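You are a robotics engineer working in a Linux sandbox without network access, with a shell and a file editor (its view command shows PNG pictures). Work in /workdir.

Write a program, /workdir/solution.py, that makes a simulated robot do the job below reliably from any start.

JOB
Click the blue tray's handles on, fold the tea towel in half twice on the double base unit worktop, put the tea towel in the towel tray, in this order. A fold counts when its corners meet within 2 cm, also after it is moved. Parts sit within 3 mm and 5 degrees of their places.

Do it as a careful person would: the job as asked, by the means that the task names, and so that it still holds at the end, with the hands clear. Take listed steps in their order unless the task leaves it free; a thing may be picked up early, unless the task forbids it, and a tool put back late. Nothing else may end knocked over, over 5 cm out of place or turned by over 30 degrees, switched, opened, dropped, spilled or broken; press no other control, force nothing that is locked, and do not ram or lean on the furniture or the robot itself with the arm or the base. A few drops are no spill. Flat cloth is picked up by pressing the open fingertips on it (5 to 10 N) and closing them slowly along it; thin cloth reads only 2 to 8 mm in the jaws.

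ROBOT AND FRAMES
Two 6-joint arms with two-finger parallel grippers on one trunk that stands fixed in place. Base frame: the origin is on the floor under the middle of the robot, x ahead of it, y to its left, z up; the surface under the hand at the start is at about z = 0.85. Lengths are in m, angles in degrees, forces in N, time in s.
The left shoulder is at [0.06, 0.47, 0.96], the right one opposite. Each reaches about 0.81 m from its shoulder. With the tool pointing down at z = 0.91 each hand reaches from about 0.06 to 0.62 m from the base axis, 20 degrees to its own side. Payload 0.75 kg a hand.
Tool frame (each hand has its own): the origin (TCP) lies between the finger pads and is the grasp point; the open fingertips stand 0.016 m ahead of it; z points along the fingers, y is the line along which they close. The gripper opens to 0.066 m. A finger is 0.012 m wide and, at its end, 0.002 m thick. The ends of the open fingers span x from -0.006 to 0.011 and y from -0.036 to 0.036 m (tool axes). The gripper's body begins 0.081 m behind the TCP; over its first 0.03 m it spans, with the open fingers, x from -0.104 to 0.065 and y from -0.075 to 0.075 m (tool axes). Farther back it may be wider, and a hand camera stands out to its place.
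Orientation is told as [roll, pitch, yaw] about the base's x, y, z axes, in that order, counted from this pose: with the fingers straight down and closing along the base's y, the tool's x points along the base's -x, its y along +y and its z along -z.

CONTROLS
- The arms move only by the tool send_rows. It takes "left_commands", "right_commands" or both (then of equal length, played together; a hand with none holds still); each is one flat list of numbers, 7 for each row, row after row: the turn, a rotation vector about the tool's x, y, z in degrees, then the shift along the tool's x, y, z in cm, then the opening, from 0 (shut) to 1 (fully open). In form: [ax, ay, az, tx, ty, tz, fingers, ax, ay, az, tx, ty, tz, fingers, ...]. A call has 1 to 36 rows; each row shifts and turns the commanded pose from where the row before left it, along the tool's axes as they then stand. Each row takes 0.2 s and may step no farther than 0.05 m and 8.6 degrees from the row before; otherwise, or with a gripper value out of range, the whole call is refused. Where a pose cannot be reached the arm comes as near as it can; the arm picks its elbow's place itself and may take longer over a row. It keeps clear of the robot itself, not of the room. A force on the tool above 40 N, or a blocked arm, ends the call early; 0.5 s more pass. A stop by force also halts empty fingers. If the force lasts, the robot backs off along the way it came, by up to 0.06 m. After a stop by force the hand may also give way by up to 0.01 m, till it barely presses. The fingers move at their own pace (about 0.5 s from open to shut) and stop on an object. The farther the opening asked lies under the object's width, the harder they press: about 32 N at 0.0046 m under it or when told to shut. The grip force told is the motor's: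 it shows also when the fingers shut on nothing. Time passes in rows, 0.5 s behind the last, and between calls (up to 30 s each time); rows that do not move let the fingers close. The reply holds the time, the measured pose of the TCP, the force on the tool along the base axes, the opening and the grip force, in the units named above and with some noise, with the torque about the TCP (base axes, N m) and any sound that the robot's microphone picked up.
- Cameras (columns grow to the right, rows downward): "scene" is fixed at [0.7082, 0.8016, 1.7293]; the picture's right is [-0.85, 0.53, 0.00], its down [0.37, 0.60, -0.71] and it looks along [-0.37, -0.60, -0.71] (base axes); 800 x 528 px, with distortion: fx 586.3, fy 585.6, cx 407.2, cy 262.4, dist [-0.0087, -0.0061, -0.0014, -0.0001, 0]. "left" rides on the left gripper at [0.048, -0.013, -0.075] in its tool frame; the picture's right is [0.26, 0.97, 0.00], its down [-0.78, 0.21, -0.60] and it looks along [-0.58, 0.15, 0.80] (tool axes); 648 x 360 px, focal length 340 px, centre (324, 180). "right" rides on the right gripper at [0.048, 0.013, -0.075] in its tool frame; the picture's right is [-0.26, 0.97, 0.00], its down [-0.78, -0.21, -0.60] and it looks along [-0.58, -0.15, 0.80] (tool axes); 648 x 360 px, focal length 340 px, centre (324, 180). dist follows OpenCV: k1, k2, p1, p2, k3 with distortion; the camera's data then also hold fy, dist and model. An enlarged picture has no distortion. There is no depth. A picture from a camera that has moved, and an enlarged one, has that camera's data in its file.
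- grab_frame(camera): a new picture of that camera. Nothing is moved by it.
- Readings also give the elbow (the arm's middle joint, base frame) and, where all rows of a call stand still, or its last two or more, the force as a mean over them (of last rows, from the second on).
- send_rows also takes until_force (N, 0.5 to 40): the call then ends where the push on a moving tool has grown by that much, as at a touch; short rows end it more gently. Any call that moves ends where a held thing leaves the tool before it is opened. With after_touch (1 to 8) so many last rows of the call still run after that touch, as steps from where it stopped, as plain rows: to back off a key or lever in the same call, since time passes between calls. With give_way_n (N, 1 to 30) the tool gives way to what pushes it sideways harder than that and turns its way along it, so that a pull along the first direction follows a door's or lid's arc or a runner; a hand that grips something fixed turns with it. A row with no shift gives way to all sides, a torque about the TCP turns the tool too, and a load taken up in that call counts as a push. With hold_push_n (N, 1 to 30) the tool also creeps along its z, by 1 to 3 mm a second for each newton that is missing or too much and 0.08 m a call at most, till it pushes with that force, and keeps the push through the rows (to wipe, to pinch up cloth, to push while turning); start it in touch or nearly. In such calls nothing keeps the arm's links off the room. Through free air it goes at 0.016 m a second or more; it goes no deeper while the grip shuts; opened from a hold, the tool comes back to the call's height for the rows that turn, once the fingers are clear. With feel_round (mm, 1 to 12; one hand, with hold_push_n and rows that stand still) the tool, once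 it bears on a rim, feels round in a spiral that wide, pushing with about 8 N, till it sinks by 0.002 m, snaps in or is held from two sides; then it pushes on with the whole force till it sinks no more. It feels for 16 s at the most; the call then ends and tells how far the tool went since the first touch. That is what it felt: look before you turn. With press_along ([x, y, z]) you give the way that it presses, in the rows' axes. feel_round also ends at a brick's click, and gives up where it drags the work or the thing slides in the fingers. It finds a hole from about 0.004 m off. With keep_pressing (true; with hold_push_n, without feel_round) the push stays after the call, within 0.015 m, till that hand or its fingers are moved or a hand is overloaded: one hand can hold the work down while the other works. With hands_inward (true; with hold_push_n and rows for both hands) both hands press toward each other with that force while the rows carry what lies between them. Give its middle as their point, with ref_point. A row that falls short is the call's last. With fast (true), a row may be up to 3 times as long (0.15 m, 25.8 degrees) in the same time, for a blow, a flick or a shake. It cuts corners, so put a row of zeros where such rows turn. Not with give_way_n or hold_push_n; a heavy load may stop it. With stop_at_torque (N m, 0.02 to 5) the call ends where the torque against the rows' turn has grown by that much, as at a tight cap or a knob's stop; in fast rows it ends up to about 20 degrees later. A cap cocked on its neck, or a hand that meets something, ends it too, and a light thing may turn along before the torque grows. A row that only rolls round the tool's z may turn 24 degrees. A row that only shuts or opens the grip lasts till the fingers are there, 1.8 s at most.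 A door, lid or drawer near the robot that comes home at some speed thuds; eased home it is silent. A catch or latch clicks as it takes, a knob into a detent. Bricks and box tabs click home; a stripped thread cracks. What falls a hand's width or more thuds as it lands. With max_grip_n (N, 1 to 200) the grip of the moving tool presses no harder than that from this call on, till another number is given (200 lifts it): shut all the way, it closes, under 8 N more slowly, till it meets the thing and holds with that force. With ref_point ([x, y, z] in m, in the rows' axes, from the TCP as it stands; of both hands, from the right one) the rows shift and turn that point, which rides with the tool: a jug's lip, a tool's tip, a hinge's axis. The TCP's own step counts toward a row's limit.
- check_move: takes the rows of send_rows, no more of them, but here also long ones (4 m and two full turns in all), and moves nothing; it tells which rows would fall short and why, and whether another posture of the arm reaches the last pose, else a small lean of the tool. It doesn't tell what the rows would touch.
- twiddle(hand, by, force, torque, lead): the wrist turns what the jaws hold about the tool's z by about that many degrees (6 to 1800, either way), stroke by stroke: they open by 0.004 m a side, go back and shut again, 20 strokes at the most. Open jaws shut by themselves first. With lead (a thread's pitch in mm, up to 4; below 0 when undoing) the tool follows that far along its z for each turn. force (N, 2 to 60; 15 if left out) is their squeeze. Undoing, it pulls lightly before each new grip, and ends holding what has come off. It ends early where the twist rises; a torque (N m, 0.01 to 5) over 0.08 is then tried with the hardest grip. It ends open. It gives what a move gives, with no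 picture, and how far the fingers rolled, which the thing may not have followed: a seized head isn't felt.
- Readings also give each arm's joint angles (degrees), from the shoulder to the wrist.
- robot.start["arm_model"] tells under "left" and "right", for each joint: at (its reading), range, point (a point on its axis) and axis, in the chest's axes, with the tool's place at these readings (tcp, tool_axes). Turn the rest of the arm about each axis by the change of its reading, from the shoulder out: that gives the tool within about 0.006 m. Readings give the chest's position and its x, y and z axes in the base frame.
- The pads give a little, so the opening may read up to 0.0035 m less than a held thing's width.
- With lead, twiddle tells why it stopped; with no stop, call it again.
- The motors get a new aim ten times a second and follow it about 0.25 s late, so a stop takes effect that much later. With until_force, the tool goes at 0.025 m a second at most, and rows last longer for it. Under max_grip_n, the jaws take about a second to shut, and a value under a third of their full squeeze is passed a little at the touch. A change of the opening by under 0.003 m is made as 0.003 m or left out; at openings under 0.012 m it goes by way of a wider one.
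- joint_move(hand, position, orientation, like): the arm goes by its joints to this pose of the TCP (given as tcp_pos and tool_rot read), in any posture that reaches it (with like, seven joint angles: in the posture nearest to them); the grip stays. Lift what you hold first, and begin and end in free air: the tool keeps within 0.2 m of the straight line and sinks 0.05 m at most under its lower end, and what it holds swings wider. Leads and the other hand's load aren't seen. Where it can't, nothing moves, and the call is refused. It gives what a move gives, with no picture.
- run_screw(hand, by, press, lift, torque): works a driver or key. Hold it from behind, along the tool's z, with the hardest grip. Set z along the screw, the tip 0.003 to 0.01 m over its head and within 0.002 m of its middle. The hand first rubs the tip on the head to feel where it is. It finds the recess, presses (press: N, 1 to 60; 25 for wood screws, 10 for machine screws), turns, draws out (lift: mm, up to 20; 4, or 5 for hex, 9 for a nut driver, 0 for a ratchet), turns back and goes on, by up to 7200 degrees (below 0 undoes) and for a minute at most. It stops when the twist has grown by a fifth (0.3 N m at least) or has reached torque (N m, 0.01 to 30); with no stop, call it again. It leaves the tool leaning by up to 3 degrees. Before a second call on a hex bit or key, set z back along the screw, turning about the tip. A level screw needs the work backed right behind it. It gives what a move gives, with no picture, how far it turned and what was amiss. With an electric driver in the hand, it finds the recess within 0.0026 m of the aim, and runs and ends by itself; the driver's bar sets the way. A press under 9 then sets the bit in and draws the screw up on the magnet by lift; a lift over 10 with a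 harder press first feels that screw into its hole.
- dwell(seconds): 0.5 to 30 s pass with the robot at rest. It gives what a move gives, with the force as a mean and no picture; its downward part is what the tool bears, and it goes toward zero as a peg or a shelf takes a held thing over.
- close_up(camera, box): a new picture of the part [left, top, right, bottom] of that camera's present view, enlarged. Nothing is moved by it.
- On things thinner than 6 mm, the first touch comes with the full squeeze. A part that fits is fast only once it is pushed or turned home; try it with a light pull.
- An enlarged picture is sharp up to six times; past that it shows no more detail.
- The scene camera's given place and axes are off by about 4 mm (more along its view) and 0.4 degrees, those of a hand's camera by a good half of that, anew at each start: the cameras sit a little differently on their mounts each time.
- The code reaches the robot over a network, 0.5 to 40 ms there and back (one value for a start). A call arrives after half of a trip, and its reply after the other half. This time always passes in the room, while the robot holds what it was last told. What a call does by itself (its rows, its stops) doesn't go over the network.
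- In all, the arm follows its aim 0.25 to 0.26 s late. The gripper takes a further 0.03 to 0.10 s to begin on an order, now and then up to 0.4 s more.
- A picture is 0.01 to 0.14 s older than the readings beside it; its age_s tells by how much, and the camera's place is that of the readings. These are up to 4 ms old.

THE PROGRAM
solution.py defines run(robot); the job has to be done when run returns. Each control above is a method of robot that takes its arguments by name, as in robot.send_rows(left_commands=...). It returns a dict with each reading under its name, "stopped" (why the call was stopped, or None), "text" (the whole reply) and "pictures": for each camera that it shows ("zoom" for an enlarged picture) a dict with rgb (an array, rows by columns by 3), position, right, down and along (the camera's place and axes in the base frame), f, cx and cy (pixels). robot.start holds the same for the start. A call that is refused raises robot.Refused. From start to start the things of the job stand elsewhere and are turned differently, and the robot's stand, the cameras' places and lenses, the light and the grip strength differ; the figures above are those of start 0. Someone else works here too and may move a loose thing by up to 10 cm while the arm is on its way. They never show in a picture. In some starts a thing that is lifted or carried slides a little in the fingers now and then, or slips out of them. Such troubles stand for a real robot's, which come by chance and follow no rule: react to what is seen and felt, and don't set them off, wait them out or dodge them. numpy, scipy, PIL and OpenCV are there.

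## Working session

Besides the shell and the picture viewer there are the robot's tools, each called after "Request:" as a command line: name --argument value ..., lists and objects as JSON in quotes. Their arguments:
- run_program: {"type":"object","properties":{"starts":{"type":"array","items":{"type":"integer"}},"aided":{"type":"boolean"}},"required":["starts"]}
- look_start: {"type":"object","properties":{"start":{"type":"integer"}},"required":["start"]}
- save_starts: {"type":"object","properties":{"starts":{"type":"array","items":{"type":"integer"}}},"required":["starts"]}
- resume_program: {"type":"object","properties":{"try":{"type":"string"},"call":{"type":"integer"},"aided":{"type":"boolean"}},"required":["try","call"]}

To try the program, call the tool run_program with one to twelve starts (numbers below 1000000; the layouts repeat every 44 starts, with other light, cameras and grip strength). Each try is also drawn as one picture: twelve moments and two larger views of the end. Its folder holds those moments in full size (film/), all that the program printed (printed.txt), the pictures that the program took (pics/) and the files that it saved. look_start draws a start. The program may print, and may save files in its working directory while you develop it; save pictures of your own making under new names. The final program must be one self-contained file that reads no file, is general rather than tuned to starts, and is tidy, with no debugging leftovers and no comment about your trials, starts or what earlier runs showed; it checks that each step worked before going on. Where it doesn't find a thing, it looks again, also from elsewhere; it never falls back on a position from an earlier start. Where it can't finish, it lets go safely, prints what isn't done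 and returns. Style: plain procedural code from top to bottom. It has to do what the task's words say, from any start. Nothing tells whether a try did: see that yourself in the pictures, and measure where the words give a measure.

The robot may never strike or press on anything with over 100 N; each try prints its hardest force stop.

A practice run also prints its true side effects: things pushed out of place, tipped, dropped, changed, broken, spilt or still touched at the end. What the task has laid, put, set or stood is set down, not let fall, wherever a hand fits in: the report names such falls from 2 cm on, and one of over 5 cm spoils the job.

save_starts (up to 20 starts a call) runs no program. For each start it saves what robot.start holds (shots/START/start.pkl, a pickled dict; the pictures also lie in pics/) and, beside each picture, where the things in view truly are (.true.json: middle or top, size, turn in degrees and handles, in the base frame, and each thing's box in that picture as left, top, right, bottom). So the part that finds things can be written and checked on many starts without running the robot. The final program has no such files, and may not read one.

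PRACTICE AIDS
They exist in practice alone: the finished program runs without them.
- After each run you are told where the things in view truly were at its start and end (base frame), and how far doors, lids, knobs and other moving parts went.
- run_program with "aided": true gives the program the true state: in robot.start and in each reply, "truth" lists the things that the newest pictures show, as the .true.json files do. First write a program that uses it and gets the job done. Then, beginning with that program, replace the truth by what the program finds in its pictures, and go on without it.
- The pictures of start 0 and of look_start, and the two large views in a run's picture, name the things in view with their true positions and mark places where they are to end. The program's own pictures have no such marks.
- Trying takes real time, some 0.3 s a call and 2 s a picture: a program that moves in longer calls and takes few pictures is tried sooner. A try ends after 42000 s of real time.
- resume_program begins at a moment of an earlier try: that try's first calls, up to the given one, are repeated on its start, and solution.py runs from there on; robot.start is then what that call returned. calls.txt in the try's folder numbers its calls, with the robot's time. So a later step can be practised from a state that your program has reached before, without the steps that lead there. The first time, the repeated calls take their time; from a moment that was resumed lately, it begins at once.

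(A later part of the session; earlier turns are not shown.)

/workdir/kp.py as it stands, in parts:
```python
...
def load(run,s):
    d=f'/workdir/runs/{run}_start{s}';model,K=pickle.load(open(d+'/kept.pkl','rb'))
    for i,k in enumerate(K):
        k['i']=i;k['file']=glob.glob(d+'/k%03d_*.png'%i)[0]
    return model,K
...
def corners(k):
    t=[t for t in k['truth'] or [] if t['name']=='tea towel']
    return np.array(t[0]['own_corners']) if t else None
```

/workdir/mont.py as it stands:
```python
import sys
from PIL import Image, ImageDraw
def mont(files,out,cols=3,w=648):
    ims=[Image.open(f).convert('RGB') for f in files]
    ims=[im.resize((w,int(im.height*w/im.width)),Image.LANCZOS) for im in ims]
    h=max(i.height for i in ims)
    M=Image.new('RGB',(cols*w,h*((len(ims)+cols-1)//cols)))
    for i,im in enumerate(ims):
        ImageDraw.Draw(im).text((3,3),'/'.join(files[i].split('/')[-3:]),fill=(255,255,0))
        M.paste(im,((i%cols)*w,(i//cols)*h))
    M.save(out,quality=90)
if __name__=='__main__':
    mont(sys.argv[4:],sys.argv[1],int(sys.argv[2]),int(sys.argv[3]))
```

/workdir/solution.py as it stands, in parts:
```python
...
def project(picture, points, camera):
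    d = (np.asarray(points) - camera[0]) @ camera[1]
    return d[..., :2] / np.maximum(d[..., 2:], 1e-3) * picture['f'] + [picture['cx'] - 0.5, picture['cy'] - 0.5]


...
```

Request:
run_program --starts '[0,51,102,135,205,239,290,341]' --aided true

```text
start 0: the program ran to its end; ended at 142 s after 91 calls; force stops 0; side effects: none; picture: runs/021_start0/film.png
truly, at the start (base frame, m): towel tray middle [0.385, -0.274, 0.876], turned -87.0 degrees; tray handle middle [0.372, -0.219, 0.877], turned -91.0 degrees; tray handle middle [0.377, -0.309, 0.877], turned -83.0 degrees; tea towel middle [0.467, 0.098, 0.851], its own corners [[0.305, 0.292, 0.855], [0.31, -0.071, 0.854], [0.611, -0.084, 0.852], [0.606, 0.28, 0.851]], 100% lying open; double base unit worktop top [0.598, 0.235, 0.85], turned -90.0 degrees; cloth tray top [0.385, -0.274, 0.854], turned -87.0 degrees; kettle switch middle [0.6, -0.319, 0.888], turned to 0.0 degrees (shut 0.0, open 14.0); mug middle [0.59, -0.49, 0.897], turned -120.0 degrees; kettle lid middle [0.709, -0.303, 1.065], turned to -0.0 degrees (shut 0.0, open 82.0); electric kettle middle [0.699, -0.33, 0.964], turned -110.0 degrees; kettle base middle [0.71, -0.3, 0.861], turned -110.0 degrees; tumbler middle [0.62, -0.65, 0.896], turned -90.0 degrees
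truly, at the end (base frame, m): towel tray middle [0.385, -0.274, 0.876], turned -87.0 degrees; tray handle middle [0.372, -0.219, 0.877], turned -91.0 degrees; tray handle middle [0.377, -0.309, 0.877], turned -83.0 degrees; tea towel middle [0.461, 0.016, 0.855], its own corners [[0.556, -0.062, 0.852], [0.529, -0.054, 0.857], [0.514, -0.068, 0.87], [0.543, -0.069, 0.851]], 29% lying open; double base unit worktop top [0.598, 0.235, 0.85], turned -90.0 degrees; cloth tray top [0.385, -0.274, 0.854], turned -87.0 degrees; steel mixing bowl middle [0.43, 0.44, 0.912], turned -90.0 degrees; mug middle [0.59, -0.49, 0.897], turned -120.0 degrees
truly, parts that move: kettle switch turns from 0 (shut) to 14 (open) degrees: 0 at the start, 0 to 0 on the way, 0 at the end; kettle lid turns from 0 (shut) to 82 (open) degrees: -0 at the start, -0 to -0 on the way, -0 at the end; food waste caddy lid turns from 0 (shut) to 108 (open) degrees: -0 at the start, -0 to -0 on the way, -0 at the end; right double base unit door turns from 0 (shut) to 108 (open) degrees: 0 at the start, 0 to 0 on the way, 0 at the end; food waste caddy handle turns from -94 (shut) to 94 (open) degrees: -94 at the start, -94 to -94 on the way, -94 at the end; left double base unit door turns from 0 (shut) to 108 (open) degrees: 0 at the start, 0 to 0 on the way, 0 at the end; top drawer slides from 0 (shut) to 565 (open) mm: 0 at the start, 0 to 0 on the way, 0 at the end

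start 51: the program ran to its end; ended at 133 s after 88 calls; force stops 0; side effects: none; picture: runs/021_start51/film.png
truly, at the start (base frame, m): towel tray middle [0.45, -0.37, 0.876], turned -90.0 degrees; tray handle middle [0.44, -0.315, 0.877], turned -94.0 degrees; tray handle middle [0.44, -0.405, 0.877], turned -86.0 degrees; tea towel middle [0.487, 0.007, 0.851], its own corners [[0.314, 0.191, 0.855], [0.341, -0.171, 0.854], [0.641, -0.166, 0.852], [0.615, 0.197, 0.851]], 100% lying open; double base unit worktop top [0.648, 0.135, 0.85], turned -90.0 degrees; cloth tray top [0.45, -0.37, 0.854], turned -90.0 degrees; steel mixing bowl middle [0.48, 0.34, 0.912], turned -90.0 degrees
truly, at the end (base frame, m): towel tray middle [0.45, -0.37, 0.876], turned -90.0 degrees; tray handle middle [0.44, -0.315, 0.877], turned -94.0 degrees; tray handle middle [0.44, -0.405, 0.877], turned -86.0 degrees; tea towel middle [0.447, -0.066, 0.856], its own corners [[0.554, -0.127, 0.852], [0.529, -0.123, 0.858], [0.516, -0.142, 0.866], [0.539, -0.14, 0.851]], 29% lying open; double base unit worktop top [0.648, 0.135, 0.85], turned -90.0 degrees; cloth tray top [0.45, -0.37, 0.854], turned -90.0 degrees; steel mixing bowl middle [0.48, 0.34, 0.912], turned -90.0 degrees
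truly, parts that move: kettle switch turns from 0 (shut) to 14 (open) degrees: 0 at the start, 0 to 0 on the way, 0 at the end; food waste caddy lid turns from 0 (shut) to 108 (open) degrees: -0 at the start, -0 to -0 on the way, -0 at the end; right double base unit door turns from 0 (shut) to 108 (open) degrees: 0 at the start, 0 to 0 on the way, 0 at the end; kettle lid turns from 0 (shut) to 82 (open) degrees: -0 at the start, -0 to -0 on the way, -0 at the end; food waste caddy handle turns from -94 (shut) to 94 (open) degrees: -94 at the start, -94 to -94 on the way, -94 at the end; left double base unit door turns from 0 (shut) to 108 (open) degrees: 0 at the start, 0 to 0 on the way, 0 at the end

start 102: the program ran to its end; ended at 159 s after 97 calls; force stops 0; side effects: none; picture: runs/021_start102/film.png
truly, at the start (base frame, m): towel tray middle [0.42, -0.204, 0.876], turned 93.0 degrees; tray handle middle [0.432, -0.259, 0.877], turned 89.0 degrees; tray handle middle [0.428, -0.169, 0.877], turned 97.0 degrees; tea towel middle [0.45, 0.138, 0.851], its own corners [[0.278, 0.323, 0.855], [0.303, -0.04, 0.854], [0.603, -0.036, 0.852], [0.579, 0.327, 0.851]], 100% lying open; double base unit worktop top [0.598, 0.285, 0.85], turned -90.0 degrees; cloth tray top [0.42, -0.204, 0.854], turned 93.0 degrees; kettle switch middle [0.6, -0.269, 0.888], turned to 0.0 degrees (shut 0.0, open 14.0); mug middle [0.59, -0.44, 0.897], turned -120.0 degrees; kettle lid middle [0.709, -0.254, 1.065], turned to -0.0 degrees (shut 0.0, open 82.0); electric kettle middle [0.699, -0.28, 0.964], turned -110.0 degrees; kettle base middle [0.71, -0.25, 0.861], turned -110.0 degrees; tumbler middle [0.62, -0.6, 0.896], turned -90.0 degrees
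truly, at the end (base frame, m): towel tray middle [0.42, -0.204, 0.876], turned 93.0 degrees; tray handle middle [0.432, -0.259, 0.877], turned 89.0 degrees; tray handle middle [0.428, -0.169, 0.877], turned 97.0 degrees; tea towel middle [0.473, 0.053, 0.855], its own corners [[0.574, -0.018, 0.852], [0.542, -0.013, 0.855], [0.549, -0.035, 0.863], [0.558, -0.033, 0.851]], 30% lying open; double base unit worktop top [0.598, 0.285, 0.85], turned -90.0 degrees; cloth tray top [0.42, -0.204, 0.854], turned 93.0 degrees; steel mixing bowl middle [0.43, 0.49, 0.912], turned -90.0 degrees; mug middle [0.59, -0.44, 0.897], turned -120.0 degrees
truly, parts that move: kettle switch turns from 0 (shut) to 14 (open) degrees: 0 at the start, 0 to 0 on the way, 0 at the end; kettle lid turns from 0 (shut) to 82 (open) degrees: -0 at the start, -0 to -0 on the way, -0 at the end; food waste caddy lid turns from 0 (shut) to 108 (open) degrees: -0 at the start, -0 to -0 on the way, -0 at the end; food waste caddy handle turns from -94 (shut) to 94 (open) degrees: -94 at the start, -94 to -94 on the way, -94 at the end; right double base unit door turns from 0 (shut) to 108 (open) degrees: 0 at the start, 0 to 0 on the way, 0 at the end; left double base unit door turns from 0 (shut) to 108 (open) degrees: 0 at the start, 0 to 0 on the way, 0 at the end; top drawer slides from 0 (shut) to 565 (open) mm: 0 at the start, 0 to 0 on the way, 0 at the end

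start 135: the program ran to its end; ended at 141 s after 88 calls; force stops 0; side effects: none; picture: runs/021_start135/film.png
truly, at the start (base frame, m): towel tray middle [0.404, -0.266, 0.876], turned -91.0 degrees; tray handle middle [0.395, -0.211, 0.877], turned -95.0 degrees; tray handle middle [0.393, -0.301, 0.877], turned -87.0 degrees; tea towel middle [0.469, 0.101, 0.851], its own corners [[0.287, 0.276, 0.855], [0.333, -0.085, 0.854], [0.632, -0.064, 0.852], [0.587, 0.297, 0.851]], 100% lying open; double base unit worktop top [0.598, 0.235, 0.85], turned -90.0 degrees; cloth tray top [0.404, -0.266, 0.854], turned -91.0 degrees; kettle switch middle [0.6, -0.319, 0.888], turned to 0.0 degrees (shut 0.0, open 14.0); mug middle [0.59, -0.49, 0.897], turned -120.0 degrees; kettle lid middle [0.709, -0.304, 1.065], turned to -0.0 degrees (shut 0.0, open 82.0); electric kettle middle [0.699, -0.33, 0.964], turned -110.0 degrees; kettle base middle [0.71, -0.3, 0.861], turned -110.0 degrees; top drawer middle [0.528, -0.425, 0.726], slid to 0.0 (shut 0.0, open 0.565); tumbler middle [0.62, -0.65, 0.896], turned -90.0 degrees
truly, at the end (base frame, m): towel tray middle [0.404, -0.266, 0.876], turned -91.0 degrees; tray handle middle [0.395, -0.211, 0.877], turned -95.0 degrees; tray handle middle [0.393, -0.301, 0.877], turned -87.0 degrees; tea towel middle [0.468, -0.027, 0.856], its own corners [[0.575, -0.09, 0.852], [0.551, -0.074, 0.862], [0.556, -0.104, 0.862], [0.566, -0.1, 0.851]], 29% lying open; double base unit worktop top [0.598, 0.235, 0.85], turned -90.0 degrees; cloth tray top [0.404, -0.266, 0.854], turned -91.0 degrees; steel mixing bowl middle [0.43, 0.44, 0.912], turned -90.0 degrees; mug middle [0.59, -0.49, 0.897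], turned -120.0 degrees
truly, parts that move: kettle switch turns from 0 (shut) to 14 (open) degrees: 0 at the start, 0 to 0 on the way, 0 at the end; kettle lid turns from 0 (shut) to 82 (open) degrees: -0 at the start, -0 to -0 on the way, -0 at the end; top drawer slides from 0 (shut) to 565 (open) mm: 0 at the start, 0 to 0 on the way, 0 at the end; food waste caddy lid turns from 0 (shut) to 108 (open) degrees: -0 at the start, -0 to -0 on the way, -0 at the end; right double base unit door turns from 0 (shut) to 108 (open) degrees: 0 at the start, 0 to 0 on the way, 0 at the end; food waste caddy handle turns from -94 (shut) to 94 (open) degrees: -94 at the start, -94 to -94 on the way, -94 at the end; left double base unit door turns from 0 (shut) to 108 (open) degrees: 0 at the start, 0 to 0 on the way, 0 at the end

start 205: the program ran to its end; ended at 142 s after 89 calls; force stops 0; side effects: none; picture: runs/021_start205/film.png
truly, at the start (base frame, m): towel tray middle [0.378, -0.387, 0.876], turned -92.0 degrees; tray handle middle [0.37, -0.332, 0.877], turned -96.0 degrees; tray handle middle [0.367, -0.422, 0.877], turned -88.0 degrees; tea towel middle [0.443, 0.002, 0.851], its own corners [[0.273, 0.189, 0.855], [0.294, -0.174, 0.854], [0.595, -0.173, 0.852], [0.574, 0.19, 0.851]], 100% lying open; double base unit worktop top [0.598, 0.135, 0.85], turned -90.0 degrees; cloth tray top [0.378, -0.387, 0.854], turned -92.0 degrees; steel mixing bowl middle [0.43, 0.34, 0.912], turned -90.0 degrees; food waste caddy lid middle [0.729, 0.33, 1.045], turned to -0.0 degrees (shut 0.0, open 108.0); food waste caddy middle [0.73, 0.33, 0.944], turned -90.0 degrees; kettle switch middle [0.6, -0.419, 0.888], turned to 0.0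 degrees (shut 0.0, open 14.0); kettle lid middle [0.709, -0.403, 1.065], turned to -0.0 degrees (shut 0.0, open 82.0); mug middle [0.59, -0.59, 0.897], turned -120.0 degrees; electric kettle middle [0.699, -0.43, 0.964], turned -110.0 degrees
truly, at the end (base frame, m): towel tray middle [0.378, -0.387, 0.876], turned -92.0 degrees; tray handle middle [0.37, -0.332, 0.877], turned -96.0 degrees; tray handle middle [0.367, -0.422, 0.877], turned -88.0 degrees; tea towel middle [0.459, -0.067, 0.856], its own corners [[0.567, -0.133, 0.851], [0.546, -0.102, 0.859], [0.553, -0.129, 0.861], [0.555, -0.143, 0.851]], 29% lying open; double base unit worktop top [0.598, 0.135, 0.85], turned -90.0 degrees; cloth tray top [0.378, -0.387, 0.854], turned -92.0 degrees; steel mixing bowl middle [0.43, 0.34, 0.912], turned -90.0 degrees
truly, parts that move: food waste caddy lid turns from 0 (shut) to 108 (open) degrees: -0 at the start, -0 to -0 on the way, -0 at the end; kettle switch turns from 0 (shut) to 14 (open) degrees: 0 at the start, 0 to 0 on the way, 0 at the end; kettle lid turns from 0 (shut) to 82 (open) degrees: -0 at the start, -0 to -0 on the way, -0 at the end; right double base unit door turns from 0 (shut) to 108 (open) degrees: 0 at the start, 0 to 0 on the way, 0 at the end; food waste caddy handle turns from -94 (shut) to 94 (open) degrees: -94 at the start, -94 to -94 on the way, -94 at the end; left double base unit door turns from 0 (shut) to 108 (open) degrees: 0 at the start, 0 to 0 on the way, 0 at the end

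start 239: the program ran to its end; ended at 143 s after 89 calls; force stops 0; side effects: none; picture: runs/021_start239/film.png
truly, at the start (base frame, m): towel tray middle [0.451, -0.293, 0.876], turned -89.0 degrees; tray handle middle [0.44, -0.238, 0.877], turned -93.0 degrees; tray handle middle [0.442, -0.328, 0.877], turned -85.0 degrees; tea towel middle [0.523, 0.084, 0.851], its own corners [[0.352, 0.269, 0.855], [0.376, -0.093, 0.854], [0.676, -0.09, 0.852], [0.653, 0.273, 0.851]], 100% lying open; double base unit worktop top [0.648, 0.235, 0.85], turned -90.0 degrees; cloth tray top [0.451, -0.293, 0.854], turned -89.0 degrees
truly, at the end (base frame, m): towel tray middle [0.451, -0.293, 0.876], turned -89.0 degrees; tray handle middle [0.44, -0.238, 0.877], turned -93.0 degrees; tray handle middle [0.442, -0.328, 0.877], turned -85.0 degrees; tea towel middle [0.45, -0.04, 0.857], its own corners [[0.557, -0.105, 0.851], [0.536, -0.098, 0.864], [0.515, -0.112, 0.858], [0.542, -0.11, 0.851]], 27% lying open; double base unit worktop top [0.648, 0.235, 0.85], turned -90.0 degrees; cloth tray top [0.451, -0.293, 0.854], turned -89.0 degrees; steel mixing bowl middle [0.48, 0.44, 0.912], turned -90.0 degrees
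truly, parts that move: kettle switch turns from 0 (shut) to 14 (open) degrees: 0 at the start, 0 to 0 on the way, 0 at the end; food waste caddy lid turns from 0 (shut) to 108 (open) degrees: -0 at the start, -0 to -0 on the way, -0 at the end; right double base unit door turns from 0 (shut) to 108 (open) degrees: 0 at the start, 0 to 0 on the way, 0 at the end; kettle lid turns from 0 (shut) to 82 (open) degrees: -0 at the start, -0 to -0 on the way, -0 at the end; food waste caddy handle turns from -94 (shut) to 94 (open) degrees: -94 at the start, -94 to -94 on the way, -94 at the end; left double base unit door turns from 0 (shut) to 108 (open) degrees: 0 at the start, 0 to 0 on the way, 0 at the end; top drawer slides from 0 (shut) to 565 (open) mm: 0 at the start, 0 to 0 on the way, 0 at the end

start 290: the program ran to its end; ended at 122 s after 82 calls; force stops 0; side effects: none; picture: runs/021_start290/film.png
truly, at the start (base frame, m): towel tray middle [0.402, -0.327, 0.876], turned -88.0 degrees; tray handle middle [0.391, -0.272, 0.877], turned -92.0 degrees; tray handle middle [0.393, -0.362, 0.877], turned -84.0 degrees; tea towel middle [0.425, 0.027, 0.851], its own corners [[0.249, 0.208, 0.855], [0.281, -0.154, 0.854], [0.582, -0.143, 0.852], [0.55, 0.219, 0.851]], 100% lying open; double base unit worktop top [0.598, 0.185, 0.85], turned -90.0 degrees; cloth tray top [0.402, -0.327, 0.854], turned -88.0 degrees; steel mixing bowl middle [0.43, 0.39, 0.912], turned -90.0 degrees; food waste caddy lid middle [0.729, 0.38, 1.045], turned to -0.0 degrees (shut 0.0, open 108.0); food waste caddy middle [0.73, 0.38, 0.944], turned -90.0 degrees; food waste caddy handle middle [0.824, 0.38, 1.003], turned to -94.0 degrees (shut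 -94.0, open 94.0); kettle switch middle [0.6, -0.369, 0.888], turned to 0.0 degrees (shut 0.0, open 14.0)
truly, at the end (base frame, m): towel tray middle [0.402, -0.327, 0.876], turned -88.0 degrees; tray handle middle [0.391, -0.272, 0.877], turned -92.0 degrees; tray handle middle [0.393, -0.362, 0.877], turned -84.0 degrees; tea towel middle [0.461, -0.02, 0.855], its own corners [[0.57, -0.084, 0.851], [0.537, -0.076, 0.855], [0.544, -0.098, 0.858], [0.559, -0.091, 0.851]], 29% lying open; double base unit worktop top [0.598, 0.185, 0.85], turned -90.0 degrees; cloth tray top [0.402, -0.327, 0.854], turned -88.0 degrees; steel mixing bowl middle [0.43, 0.39, 0.912], turned -90.0 degrees; mug middle [0.59, -0.54, 0.897], turned -120.0 degrees
truly, parts that move: food waste caddy lid turns from 0 (shut) to 108 (open) degrees: -0 at the start, -0 to -0 on the way, -0 at the end; food waste caddy handle turns from -94 (shut) to 94 (open) degrees: -94 at the start, -94 to -94 on the way, -94 at the end; kettle switch turns from 0 (shut) to 14 (open) degrees: 0 at the start, 0 to 0 on the way, 0 at the end; kettle lid turns from 0 (shut) to 82 (open) degrees: -0 at the start, -0 to -0 on the way, -0 at the end; left double base unit door turns from 0 (shut) to 108 (open) degrees: 0 at the start, 0 to 0 on the way, 0 at the end; right double base unit door turns from 0 (shut) to 108 (open) degrees: 0 at the start, 0 to 0 on the way, 0 at the end

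start 341: the program ran to its end; ended at 131 s after 83 calls; force stops 0; side effects: none; picture: runs/021_start341/film.png
truly, at the start (base frame, m): towel tray middle [0.447, -0.378, 0.876], turned -93.0 degrees; tray handle middle [0.44, -0.322, 0.877], turned -97.0 degrees; tray handle middle [0.435, -0.412, 0.877], turned -89.0 degrees; tea towel middle [0.566, -0.008, 0.851], its own corners [[0.39, 0.173, 0.855], [0.422, -0.189, 0.854], [0.723, -0.178, 0.852], [0.691, 0.184, 0.851]], 100% lying open; double base unit worktop top [0.648, 0.135, 0.85], turned -90.0 degrees; cloth tray top [0.447, -0.378, 0.854], turned -93.0 degrees; steel mixing bowl middle [0.48, 0.34, 0.912], turned -90.0 degrees; kettle switch middle [0.65, -0.419, 0.888], turned to 0.0 degrees (shut 0.0, open 14.0); food waste caddy lid middle [0.779, 0.33, 1.045], turned to -0.0 degrees (shut 0.0, open 108.0); food waste caddy middle [0.78, 0.33, 0.944], turned -90.0 degrees; mug middle [0.64, -0.59, 0.897], turned -120.0 degrees
truly, at the end (base frame, m): towel tray middle [0.447, -0.378, 0.876], turned -93.0 degrees; tray handle middle [0.44, -0.322, 0.877], turned -97.0 degrees; tray handle middle [0.435, -0.412, 0.877], turned -89.0 degrees; tea towel middle [0.471, -0.059, 0.856], its own corners [[0.574, -0.124, 0.851], [0.562, -0.111, 0.861], [0.566, -0.133, 0.862], [0.563, -0.127, 0.851]], 28% lying open; double base unit worktop top [0.648, 0.135, 0.85], turned -90.0 degrees; cloth tray top [0.447, -0.378, 0.854], turned -93.0 degrees; steel mixing bowl middle [0.48, 0.34, 0.912], turned -90.0 degrees
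truly, parts that move: kettle switch turns from 0 (shut) to 14 (open) degrees: 0 at the start, 0 to 0 on the way, 0 at the end; food waste caddy lid turns from 0 (shut) to 108 (open) degrees: -0 at the start, -0 to -0 on the way, -0 at the end; kettle lid turns from 0 (shut) to 82 (open) degrees: -0 at the start, -0 to -0 on the way, -0 at the end; food waste caddy handle turns from -94 (shut) to 94 (open) degrees: -94 at the start, -94 to -94 on the way, -94 at the end; left double base unit door turns from 0 (shut) to 108 (open) degrees: 0 at the start, 0 to 0 on the way, 0 at the end; right double base unit door turns from 0 (shut) to 108 (open) degrees: 0 at the start, 0 to 0 on the way, 0 at the end
```

```bash
cd /workdir; grep -A8 PROBE runs/021_start0/log.txt | cut -c1-600 | head -4; for s in 0 51 102 135 205 239 290 341; do echo "== $s"; grep -E "TAB|RES|DRAWN|STOP|land2|TURNED" runs/021_start$s/log.txt | cut -d' ' -f2- | cut -c1-170; done
```

```text
19.9 PROBE left hand would fall short: row 6, 7, 8 (row 6: the arm would meet the robot's body; short by 0.01 m and 0.0 degrees; no clear posture reaches the last pose from here; it does with the tool turned by [11.0, 25.0, -13.0] degrees about the base axes)
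39.9    pressed l err [3, -3, 5] F [0, 1, 13] w 0.0000 r err [2, 3, 7] F [1, 0, 13] w 0.0000 
41.9    short [0, 0, 0] [-5, 3, 0]
42.7    short [0, 0, 0] [-1, 1, 0]
== 0
TAB1 left expected [-29, 15] true (x y z tool) [14, 2, -13]
TAB1 right expected [-28, -13] true (x y z tool) [5, 0, -19]
RES1 left miss [-7, 7, 0] landing [-4, -1] at open [17, 2, -26] hand [1, -1, 7] low moved [0, 0] [6, -1]
RES1 right miss [-19, 14, 1] landing [-3, 1] at open [20, -14, -28] hand [-2, 0, 7] low moved [0, 0] [5, -1]
TURNED 0.73 0.81 off [[11, -7, 0], [5, -7, 0]] true over [5, 17] z [1, -8] pairs [11, 7, 1] [12, 19, 9]
TURNED 0.73 0.82 off [[-2, 7, 0], [2, 7, 0]] true over [17, 22] z [-3, -22] pairs [11, 6, 1] [5, 18, 19]
TAB2 expected [-31, -11, -19] [-44, -19, -19] true (tool) [[-5, -1, -17], [22, 1, -16]]
DRAWN [-49, 0, 0] 0.75 vs rigid [7, 10, 0] vs truth [4, -4, 2] under [6, 11, 3]
LOOK land2 left 1.0 moved [-2, 0, 0] vs truth [1, -5, 2]
LOOK land2 right 0.9 moved [-2, 2, 0] vs truth [0, -3, 2]
RES2 max 46 [[21, 1, -6], [-6, 9, -1], [-21, -5, 12], [8, -6, -7]] miss [-28, 5, 12]
RES2 landing [-18, -3] at open [[16, -11, -21], [21, -8, 0]] hand [-3, 0, -13] low moved [[1, 1], [1, 1]] [[6, -4], [4, -4]]
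== 51
TAB1 left expected [-31, 14] true (x y z tool) [17, 1, -10]
TAB1 right expected [-29, -13] true (x y z tool) [1, 0, -18]
RES1 left miss [-12, 11, 1] landing [-14, 1] at open [9, 1, -18] hand [0, 0, 11] low moved [-1, 0] [0, -1]
RES1 right miss [-17, 17, 1] landing [-4, 5] at open [19, -11, -27] hand [0, 0, 9] low moved [1, 0] [4, 0]
TURNED 0.73 0.79 off [[10, -13, 0], [1, -14, 0]] true over [5, 20] z [1, -9] pairs [13, 12, 1] [15, 17, 10]
TURNED 0.72 0.82 off [[1, 1, 0], [-1, 1, 0]] true over [14, 22] z [-2, -21] pairs [14, 11, 1] [8, 17, 19]
TAB2 expected [-26, -11, -19] [-41, -17, -19] true (tool) [[-6, -1, -16], [16, 2, -17]]
DRAWN [-107, 0, 0] 0.72 vs rigid [0, -33, 0] vs truth [4, -4, 2] under [7, 4, 3]
LOOK land2 left 1.0 moved [9, 1, -1] vs truth [1, -10, 1]
LOOK land2 right 0.65 moved [6, 0, 1] vs truth [-2, -12, 3]
RES2 max 43 [[19, 6, -5], [-6, 10, 1], [-19, -9, 9], [4, -7, -6]] miss [-24, 1, 11]
RES2 landing [-10, 7] at open [[18, -3, -22], [24, -9, -8]] hand [-1, 2, -6] low moved [[12, 7], [13, 6]] [[4, 1], [3, 0]]
== 102
TAB1 left expected [-29, 14] true (x y z tool) [19, 0, -8]
TAB1 right expected [-32, -15] true (x y z tool) [0, 0, -24]
RES1 left miss [-15, 11, 1] landing [-17, 2] at open [3, 0, -10] hand [0, 0, 5] low moved [-1, 0] [0, 1]
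RES1 right miss [-18, 18, 3] landing [-4, 2] at open [22, -12, -23] hand [-1, 2, 5] low moved [2, 0] [5, 0]
TURNED 0.66 0.76 off [[6, -7, 0], [-2, -8, 0]] true over [10, 18] z [1, -17] pairs [15, 16, 1] [8, 19, 18]
TURNED 0.64 0.76 off [[1, 2, 0], [3, 3, 0]] true over [15, 19] z [0, -23] pairs [16, 15, 1] [4, 18, 23]
TAB2 expected [-27, -12, -17] [-42, -22, -17] true (tool) [[-2, 1, -11], [3, 3, -34]]
DRAWN [-46, 0, 0] 0.63 vs rigid [11, 25, 0] vs truth [2, -4, 2] under [6, 3, 3]
LOOK land2 left 0.98 moved [-3, -2, 0] vs truth [-3, -8, 2]
LOOK land2 right 0.81 moved [1, 2, 1] vs truth [2, -4, 3]
RES2 max 33 [[18, 7, -3], [-14, 12, 0], [-7, -10, 8], [2, -8, -4]] miss [-20, 2, 8]
RES2 landing [-7, -6] at open [[14, -4, -10], [22, -5, -13]] hand [-3, 2, -11] low moved [[2, 2], [3, 1]] [[11, -6], [9, -5]]
== 135
TAB1 left expected [-33, 14] true (x y z tool) [14, 3, -14]
TAB1 right expected [-27, -13] true (x y z tool) [4, 2, -3]
RES1 left miss [-10, 8, 0] landing [-11, -3] at open [15, 3, -27] hand [0, 1, 11] low moved [2, 0] [2, 0]
RES1 right miss [-28, 17, 4] landing [-19, 5] at open [4, -2, -8] hand [0, 0, 9] low moved [-2, 0] [0, 0]
TURNED 0.62 0.7 off [[4, -7, 0], [-1, -7, 0]] true over [8, 19] z [4, -11] pairs [9, 10, 1] [11, 28, 15]
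   STOP left hand out of reach, approached as far as the arm can: row 2 (row 2: the arm would meet the robot's body; short by 0.005 m and 0.0 degrees)
TAB2 expected [-23, -12, -18] [-38, -38, -18] true (tool) [[0, 1, -7], [17, 4, -35]]
DRAWN [-43, 0, 0] 0.7 vs rigid [10, -17, 0] vs truth [1, -3, 3] under [2, 1, 3]
LOOK land2 left 1.0 moved [0, -1, 0] vs truth [-1, -6, 2]
LOOK land2 right 0.95 moved [1, 3, 0] vs truth [0, -2, 2]
RES2 max 32 [[13, 2, -5], [-11, 18, 5], [-6, -12, 5], [4, -8, -6]] miss [-17, 6, 11]
RES2 landing [-10, 6] at open [[9, -2, -8], [12, -1, -15]] hand [0, 0, -8] low moved [[2, 2], [2, 1]] [[4, 1], [4, 1]]
== 205
TAB1 left expected [-28, 14] true (x y z tool) [17, -1, -12]
TAB1 right expected [-31, -11] true (x y z tool) [3, -1, -17]
RES1 left miss [-10, 9, 1] landing [8, 0] at open [27, 1, -22] hand [-2, -2, 8] low moved [0, 0] [20, -1]
RES1 right miss [-21, 17, 1] landing [-11, 3] at open [13, -10, -25] hand [-1, 2, 7] low moved [0, 0] [0, -1]
TURNED 0.72 0.78 off [[0, -11, 0], [-6, -11, 0]] true over [9, 21] z [1, -12] pairs [11, 10, 1] [12, 22, 13]
TURNED 0.71 0.78 off [[0, -1, 0], [3, 0, 0]] true over [9, 21] z [1, -11] pairs [12, 10, 1] [12, 21, 12]
TAB2 expected [-25, -12, -17] [-38, -34, -17] true (tool) [[-3, 0, -9], [8, 0, -31]]
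DRAWN [-50, 0, 0] 0.72 vs rigid [12, -11, 0] vs truth [-2, -6, 2] under [1, 18, 3]
LOOK land2 left 0.95 moved [0, 1, 0] vs truth [-3, -6, 2]
LOOK land2 right 0.97 moved [4, 3, 0] vs truth [2, -4, 2]
RES2 max 43 [[12, -6, -4], [-9, 25, 4], [-2, -2, 6], [0, -16, -4]] miss [-12, 23, 9]
RES2 landing [-3, 13] at open [[11, -1, -12], [22, -5, -24]] hand [-2, 2, -10] low moved [[1, 1], [2, 2]] [[6, 1], [5, 0]]
== 239
TAB1 left expected [-29, 14] true (x y z tool) [19, 0, -10]
TAB1 right expected [-28, -13] true (x y z tool) [4, 1, -19]
RES1 left miss [-2, 10, 0] landing [-6, 2] at open [19, 2, -28] hand [1, -2, 10] low moved [0, 0] [0, 0]
RES1 right miss [-9, 17, 2] landing [2, 3] at open [27, -12, -27] hand [0, 1, 10] low moved [0, 0] [1, -1]
TURNED 0.76 0.9 off [[9, -6, 0], [5, -7, 0]] true over [8, 19] z [1, -13] pairs [14, 3, 0] [11, 9, 14]
TURNED 0.77 0.9 off [[-1, 5, 0], [2, 5, 0]] true over [17, 21] z [-3, -24] pairs [14, 3, 0] [4, 8, 21]
TAB2 expected [-28, -12, -20] [-43, -15, -20] true (tool) [[-7, 1, -22], [15, 4, -14]]
DRAWN [-102, 0, 0] 0.81 vs rigid [0, -21, 0] vs truth [5, -2, 3] under [9, 6, 3]
LOOK land2 left 0.93 moved [3, 2, 0] vs truth [-3, -8, 3]
LOOK land2 right 0.75 moved [6, 3, 0] vs truth [0, -7, 3]
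RES2 max 43 [[20, 1, -5], [-1, 8, 8], [-22, -6, 2], [5, -4, -5]] miss [-24, 3, 10]
RES2 landing [-9, 6] at open [[27, -3, -24], [12, -2, -10]] hand [-1, 1, -6] low moved [[11, 7], [11, 5]] [[7, 1], [6, 0]]
== 290
TAB1 left expected [-26, 13] true (x y z tool) [16, 0, -12]
TAB1 right expected [-33, -12] true (x y z tool) [-4, -1, -24]
RES1 left miss [-5, 9, 0] landing [0, 1] at open [17, 3, -28] hand [0, -1, 9] low moved [0, 0] [8, -1]
RES1 right miss [-18, 16, 5] landing [-10, 2] at open [19, -13, -25] hand [-1, 2, 4] low moved [0, 0] [-1, -1]
TURNED 0.69 0.79 off [[4, -6, 0], [2, -6, 0]] true over [9, 18] z [3, -14] pairs [11, 5, 0] [9, 19, 17]
   STOP right hand out of reach, approached as far as the arm can: row 2 (row 2: the arm would meet the robot's body; short by 0.004 m and 0.0 degrees)
TAB2 expected [-26, -11, -17] [-39, -28, -17] true (tool) [[-6, -2, -10], [5, 0, -31]]
DRAWN [-48, 0, 0] 0.69 vs rigid [9, 27, 0] vs truth [4, -4, 3] under [1, 9, 3]
LOOK land2 left 0.85 moved [-3, -3, 0] vs truth [0, -7, 3]
LOOK land2 right 0.82 moved [-1, 0, 0] vs truth [2, -5, 3]
RES2 max 34 [[17, 3, -3], [-15, 11, 1], [-9, -11, 4], [7, -4, -3]] miss [-24, 1, 6]
RES2 landing [-12, -2] at open [[11, -3, -14], [14, -2, -20]] hand [0, 2, -11] low moved [[0, 0], [1, 0]] [[10, 1], [9, 1]]
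== 341
TAB1 left expected [-34, 15] true (x y z tool) [16, 3, -14]
TAB1 right expected [-30, -11] true (x y z tool) [2, 1, -19]
RES1 left miss [-4, 9, 0] landing [-6, -1] at open [25, 4, -30] hand [0, -1, 8] low moved [-1, 0] [0, -1]
RES1 right miss [-16, 14, 1] landing [-4, 1] at open [20, -12, -29] hand [0, 0, 11] low moved [1, 1] [3, -2]
TURNED 0.78 0.86 off [[1, -8, 0], [-1, -9, 0]] true over [10, 20] z [0, -10] pairs [10, 3, 0] [10, 17, 10]
TAB2 expected [-23, -10, -16] [-34, -24, -16] true (tool) [[-4, 1, -14], [7, 3, -31]]
DRAWN [-91, 0, 0] 0.78 vs rigid [5, -21, 0] vs truth [-1, -4, 3] under [0, -2, 3]
LOOK land2 left 1.0 moved [3, 0, 0] vs truth [-3, -7, 3]
LOOK land2 right 0.9 moved [4, 2, 1] vs truth [-1, -5, 4]
RES2 max 22 [[8, 0, -5], [-4, 13, 5], [0, -9, 6], [-3, -3, -5]] miss [-4, 4, 10]
RES2 landing [3, 7] at open [[17, 0, -17], [26, -3, -28]] hand [1, 2, -5] low moved [[4, 3], [4, 3]] [[6, 2], [5, 1]]
```

```bash
cd /workdir && cat > t_tab.py <<'EOF'
import sys,numpy as np,cv2,kp,os
import solution as S
fs=[]
for s in sys.argv[3:]:
    model,K=kp.load(sys.argv[1],s)
    for k in K:
        if k['tag'] in sys.argv[2].split(',') and k['cam']!='zoom':
            p=kp.pic(k);im=cv2.resize(np.clip((p['rgb'][...,::-1]/255.)**0.7*255,0,255).astype(np.uint8),None,fx=2,fy=2,interpolation=cv2.INTER_CUBIC);c=kp.corners(k)
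            if c is not None:
                for i,u in enumerate(S.project(p,c+k['offset'],k['camera'])): cv2.circle(im,tuple(np.int32(np.round((u+.5)*2))),4,[(0,0,255),(0,255,0),(0,255,255),(255,0,255)][i],1)
            fs.append('v/%s_%s_%s.png'%(s,k['tag'],k['cam'][0]));cv2.imwrite(fs[-1],im[:,150:1150])
os.system('python3 mont.py v/m.jpg 3 640 '+' '.join(fs))
EOF
python3 t_tab.py 021 land1,land2 0 135 341
```

```text
(no output)
```

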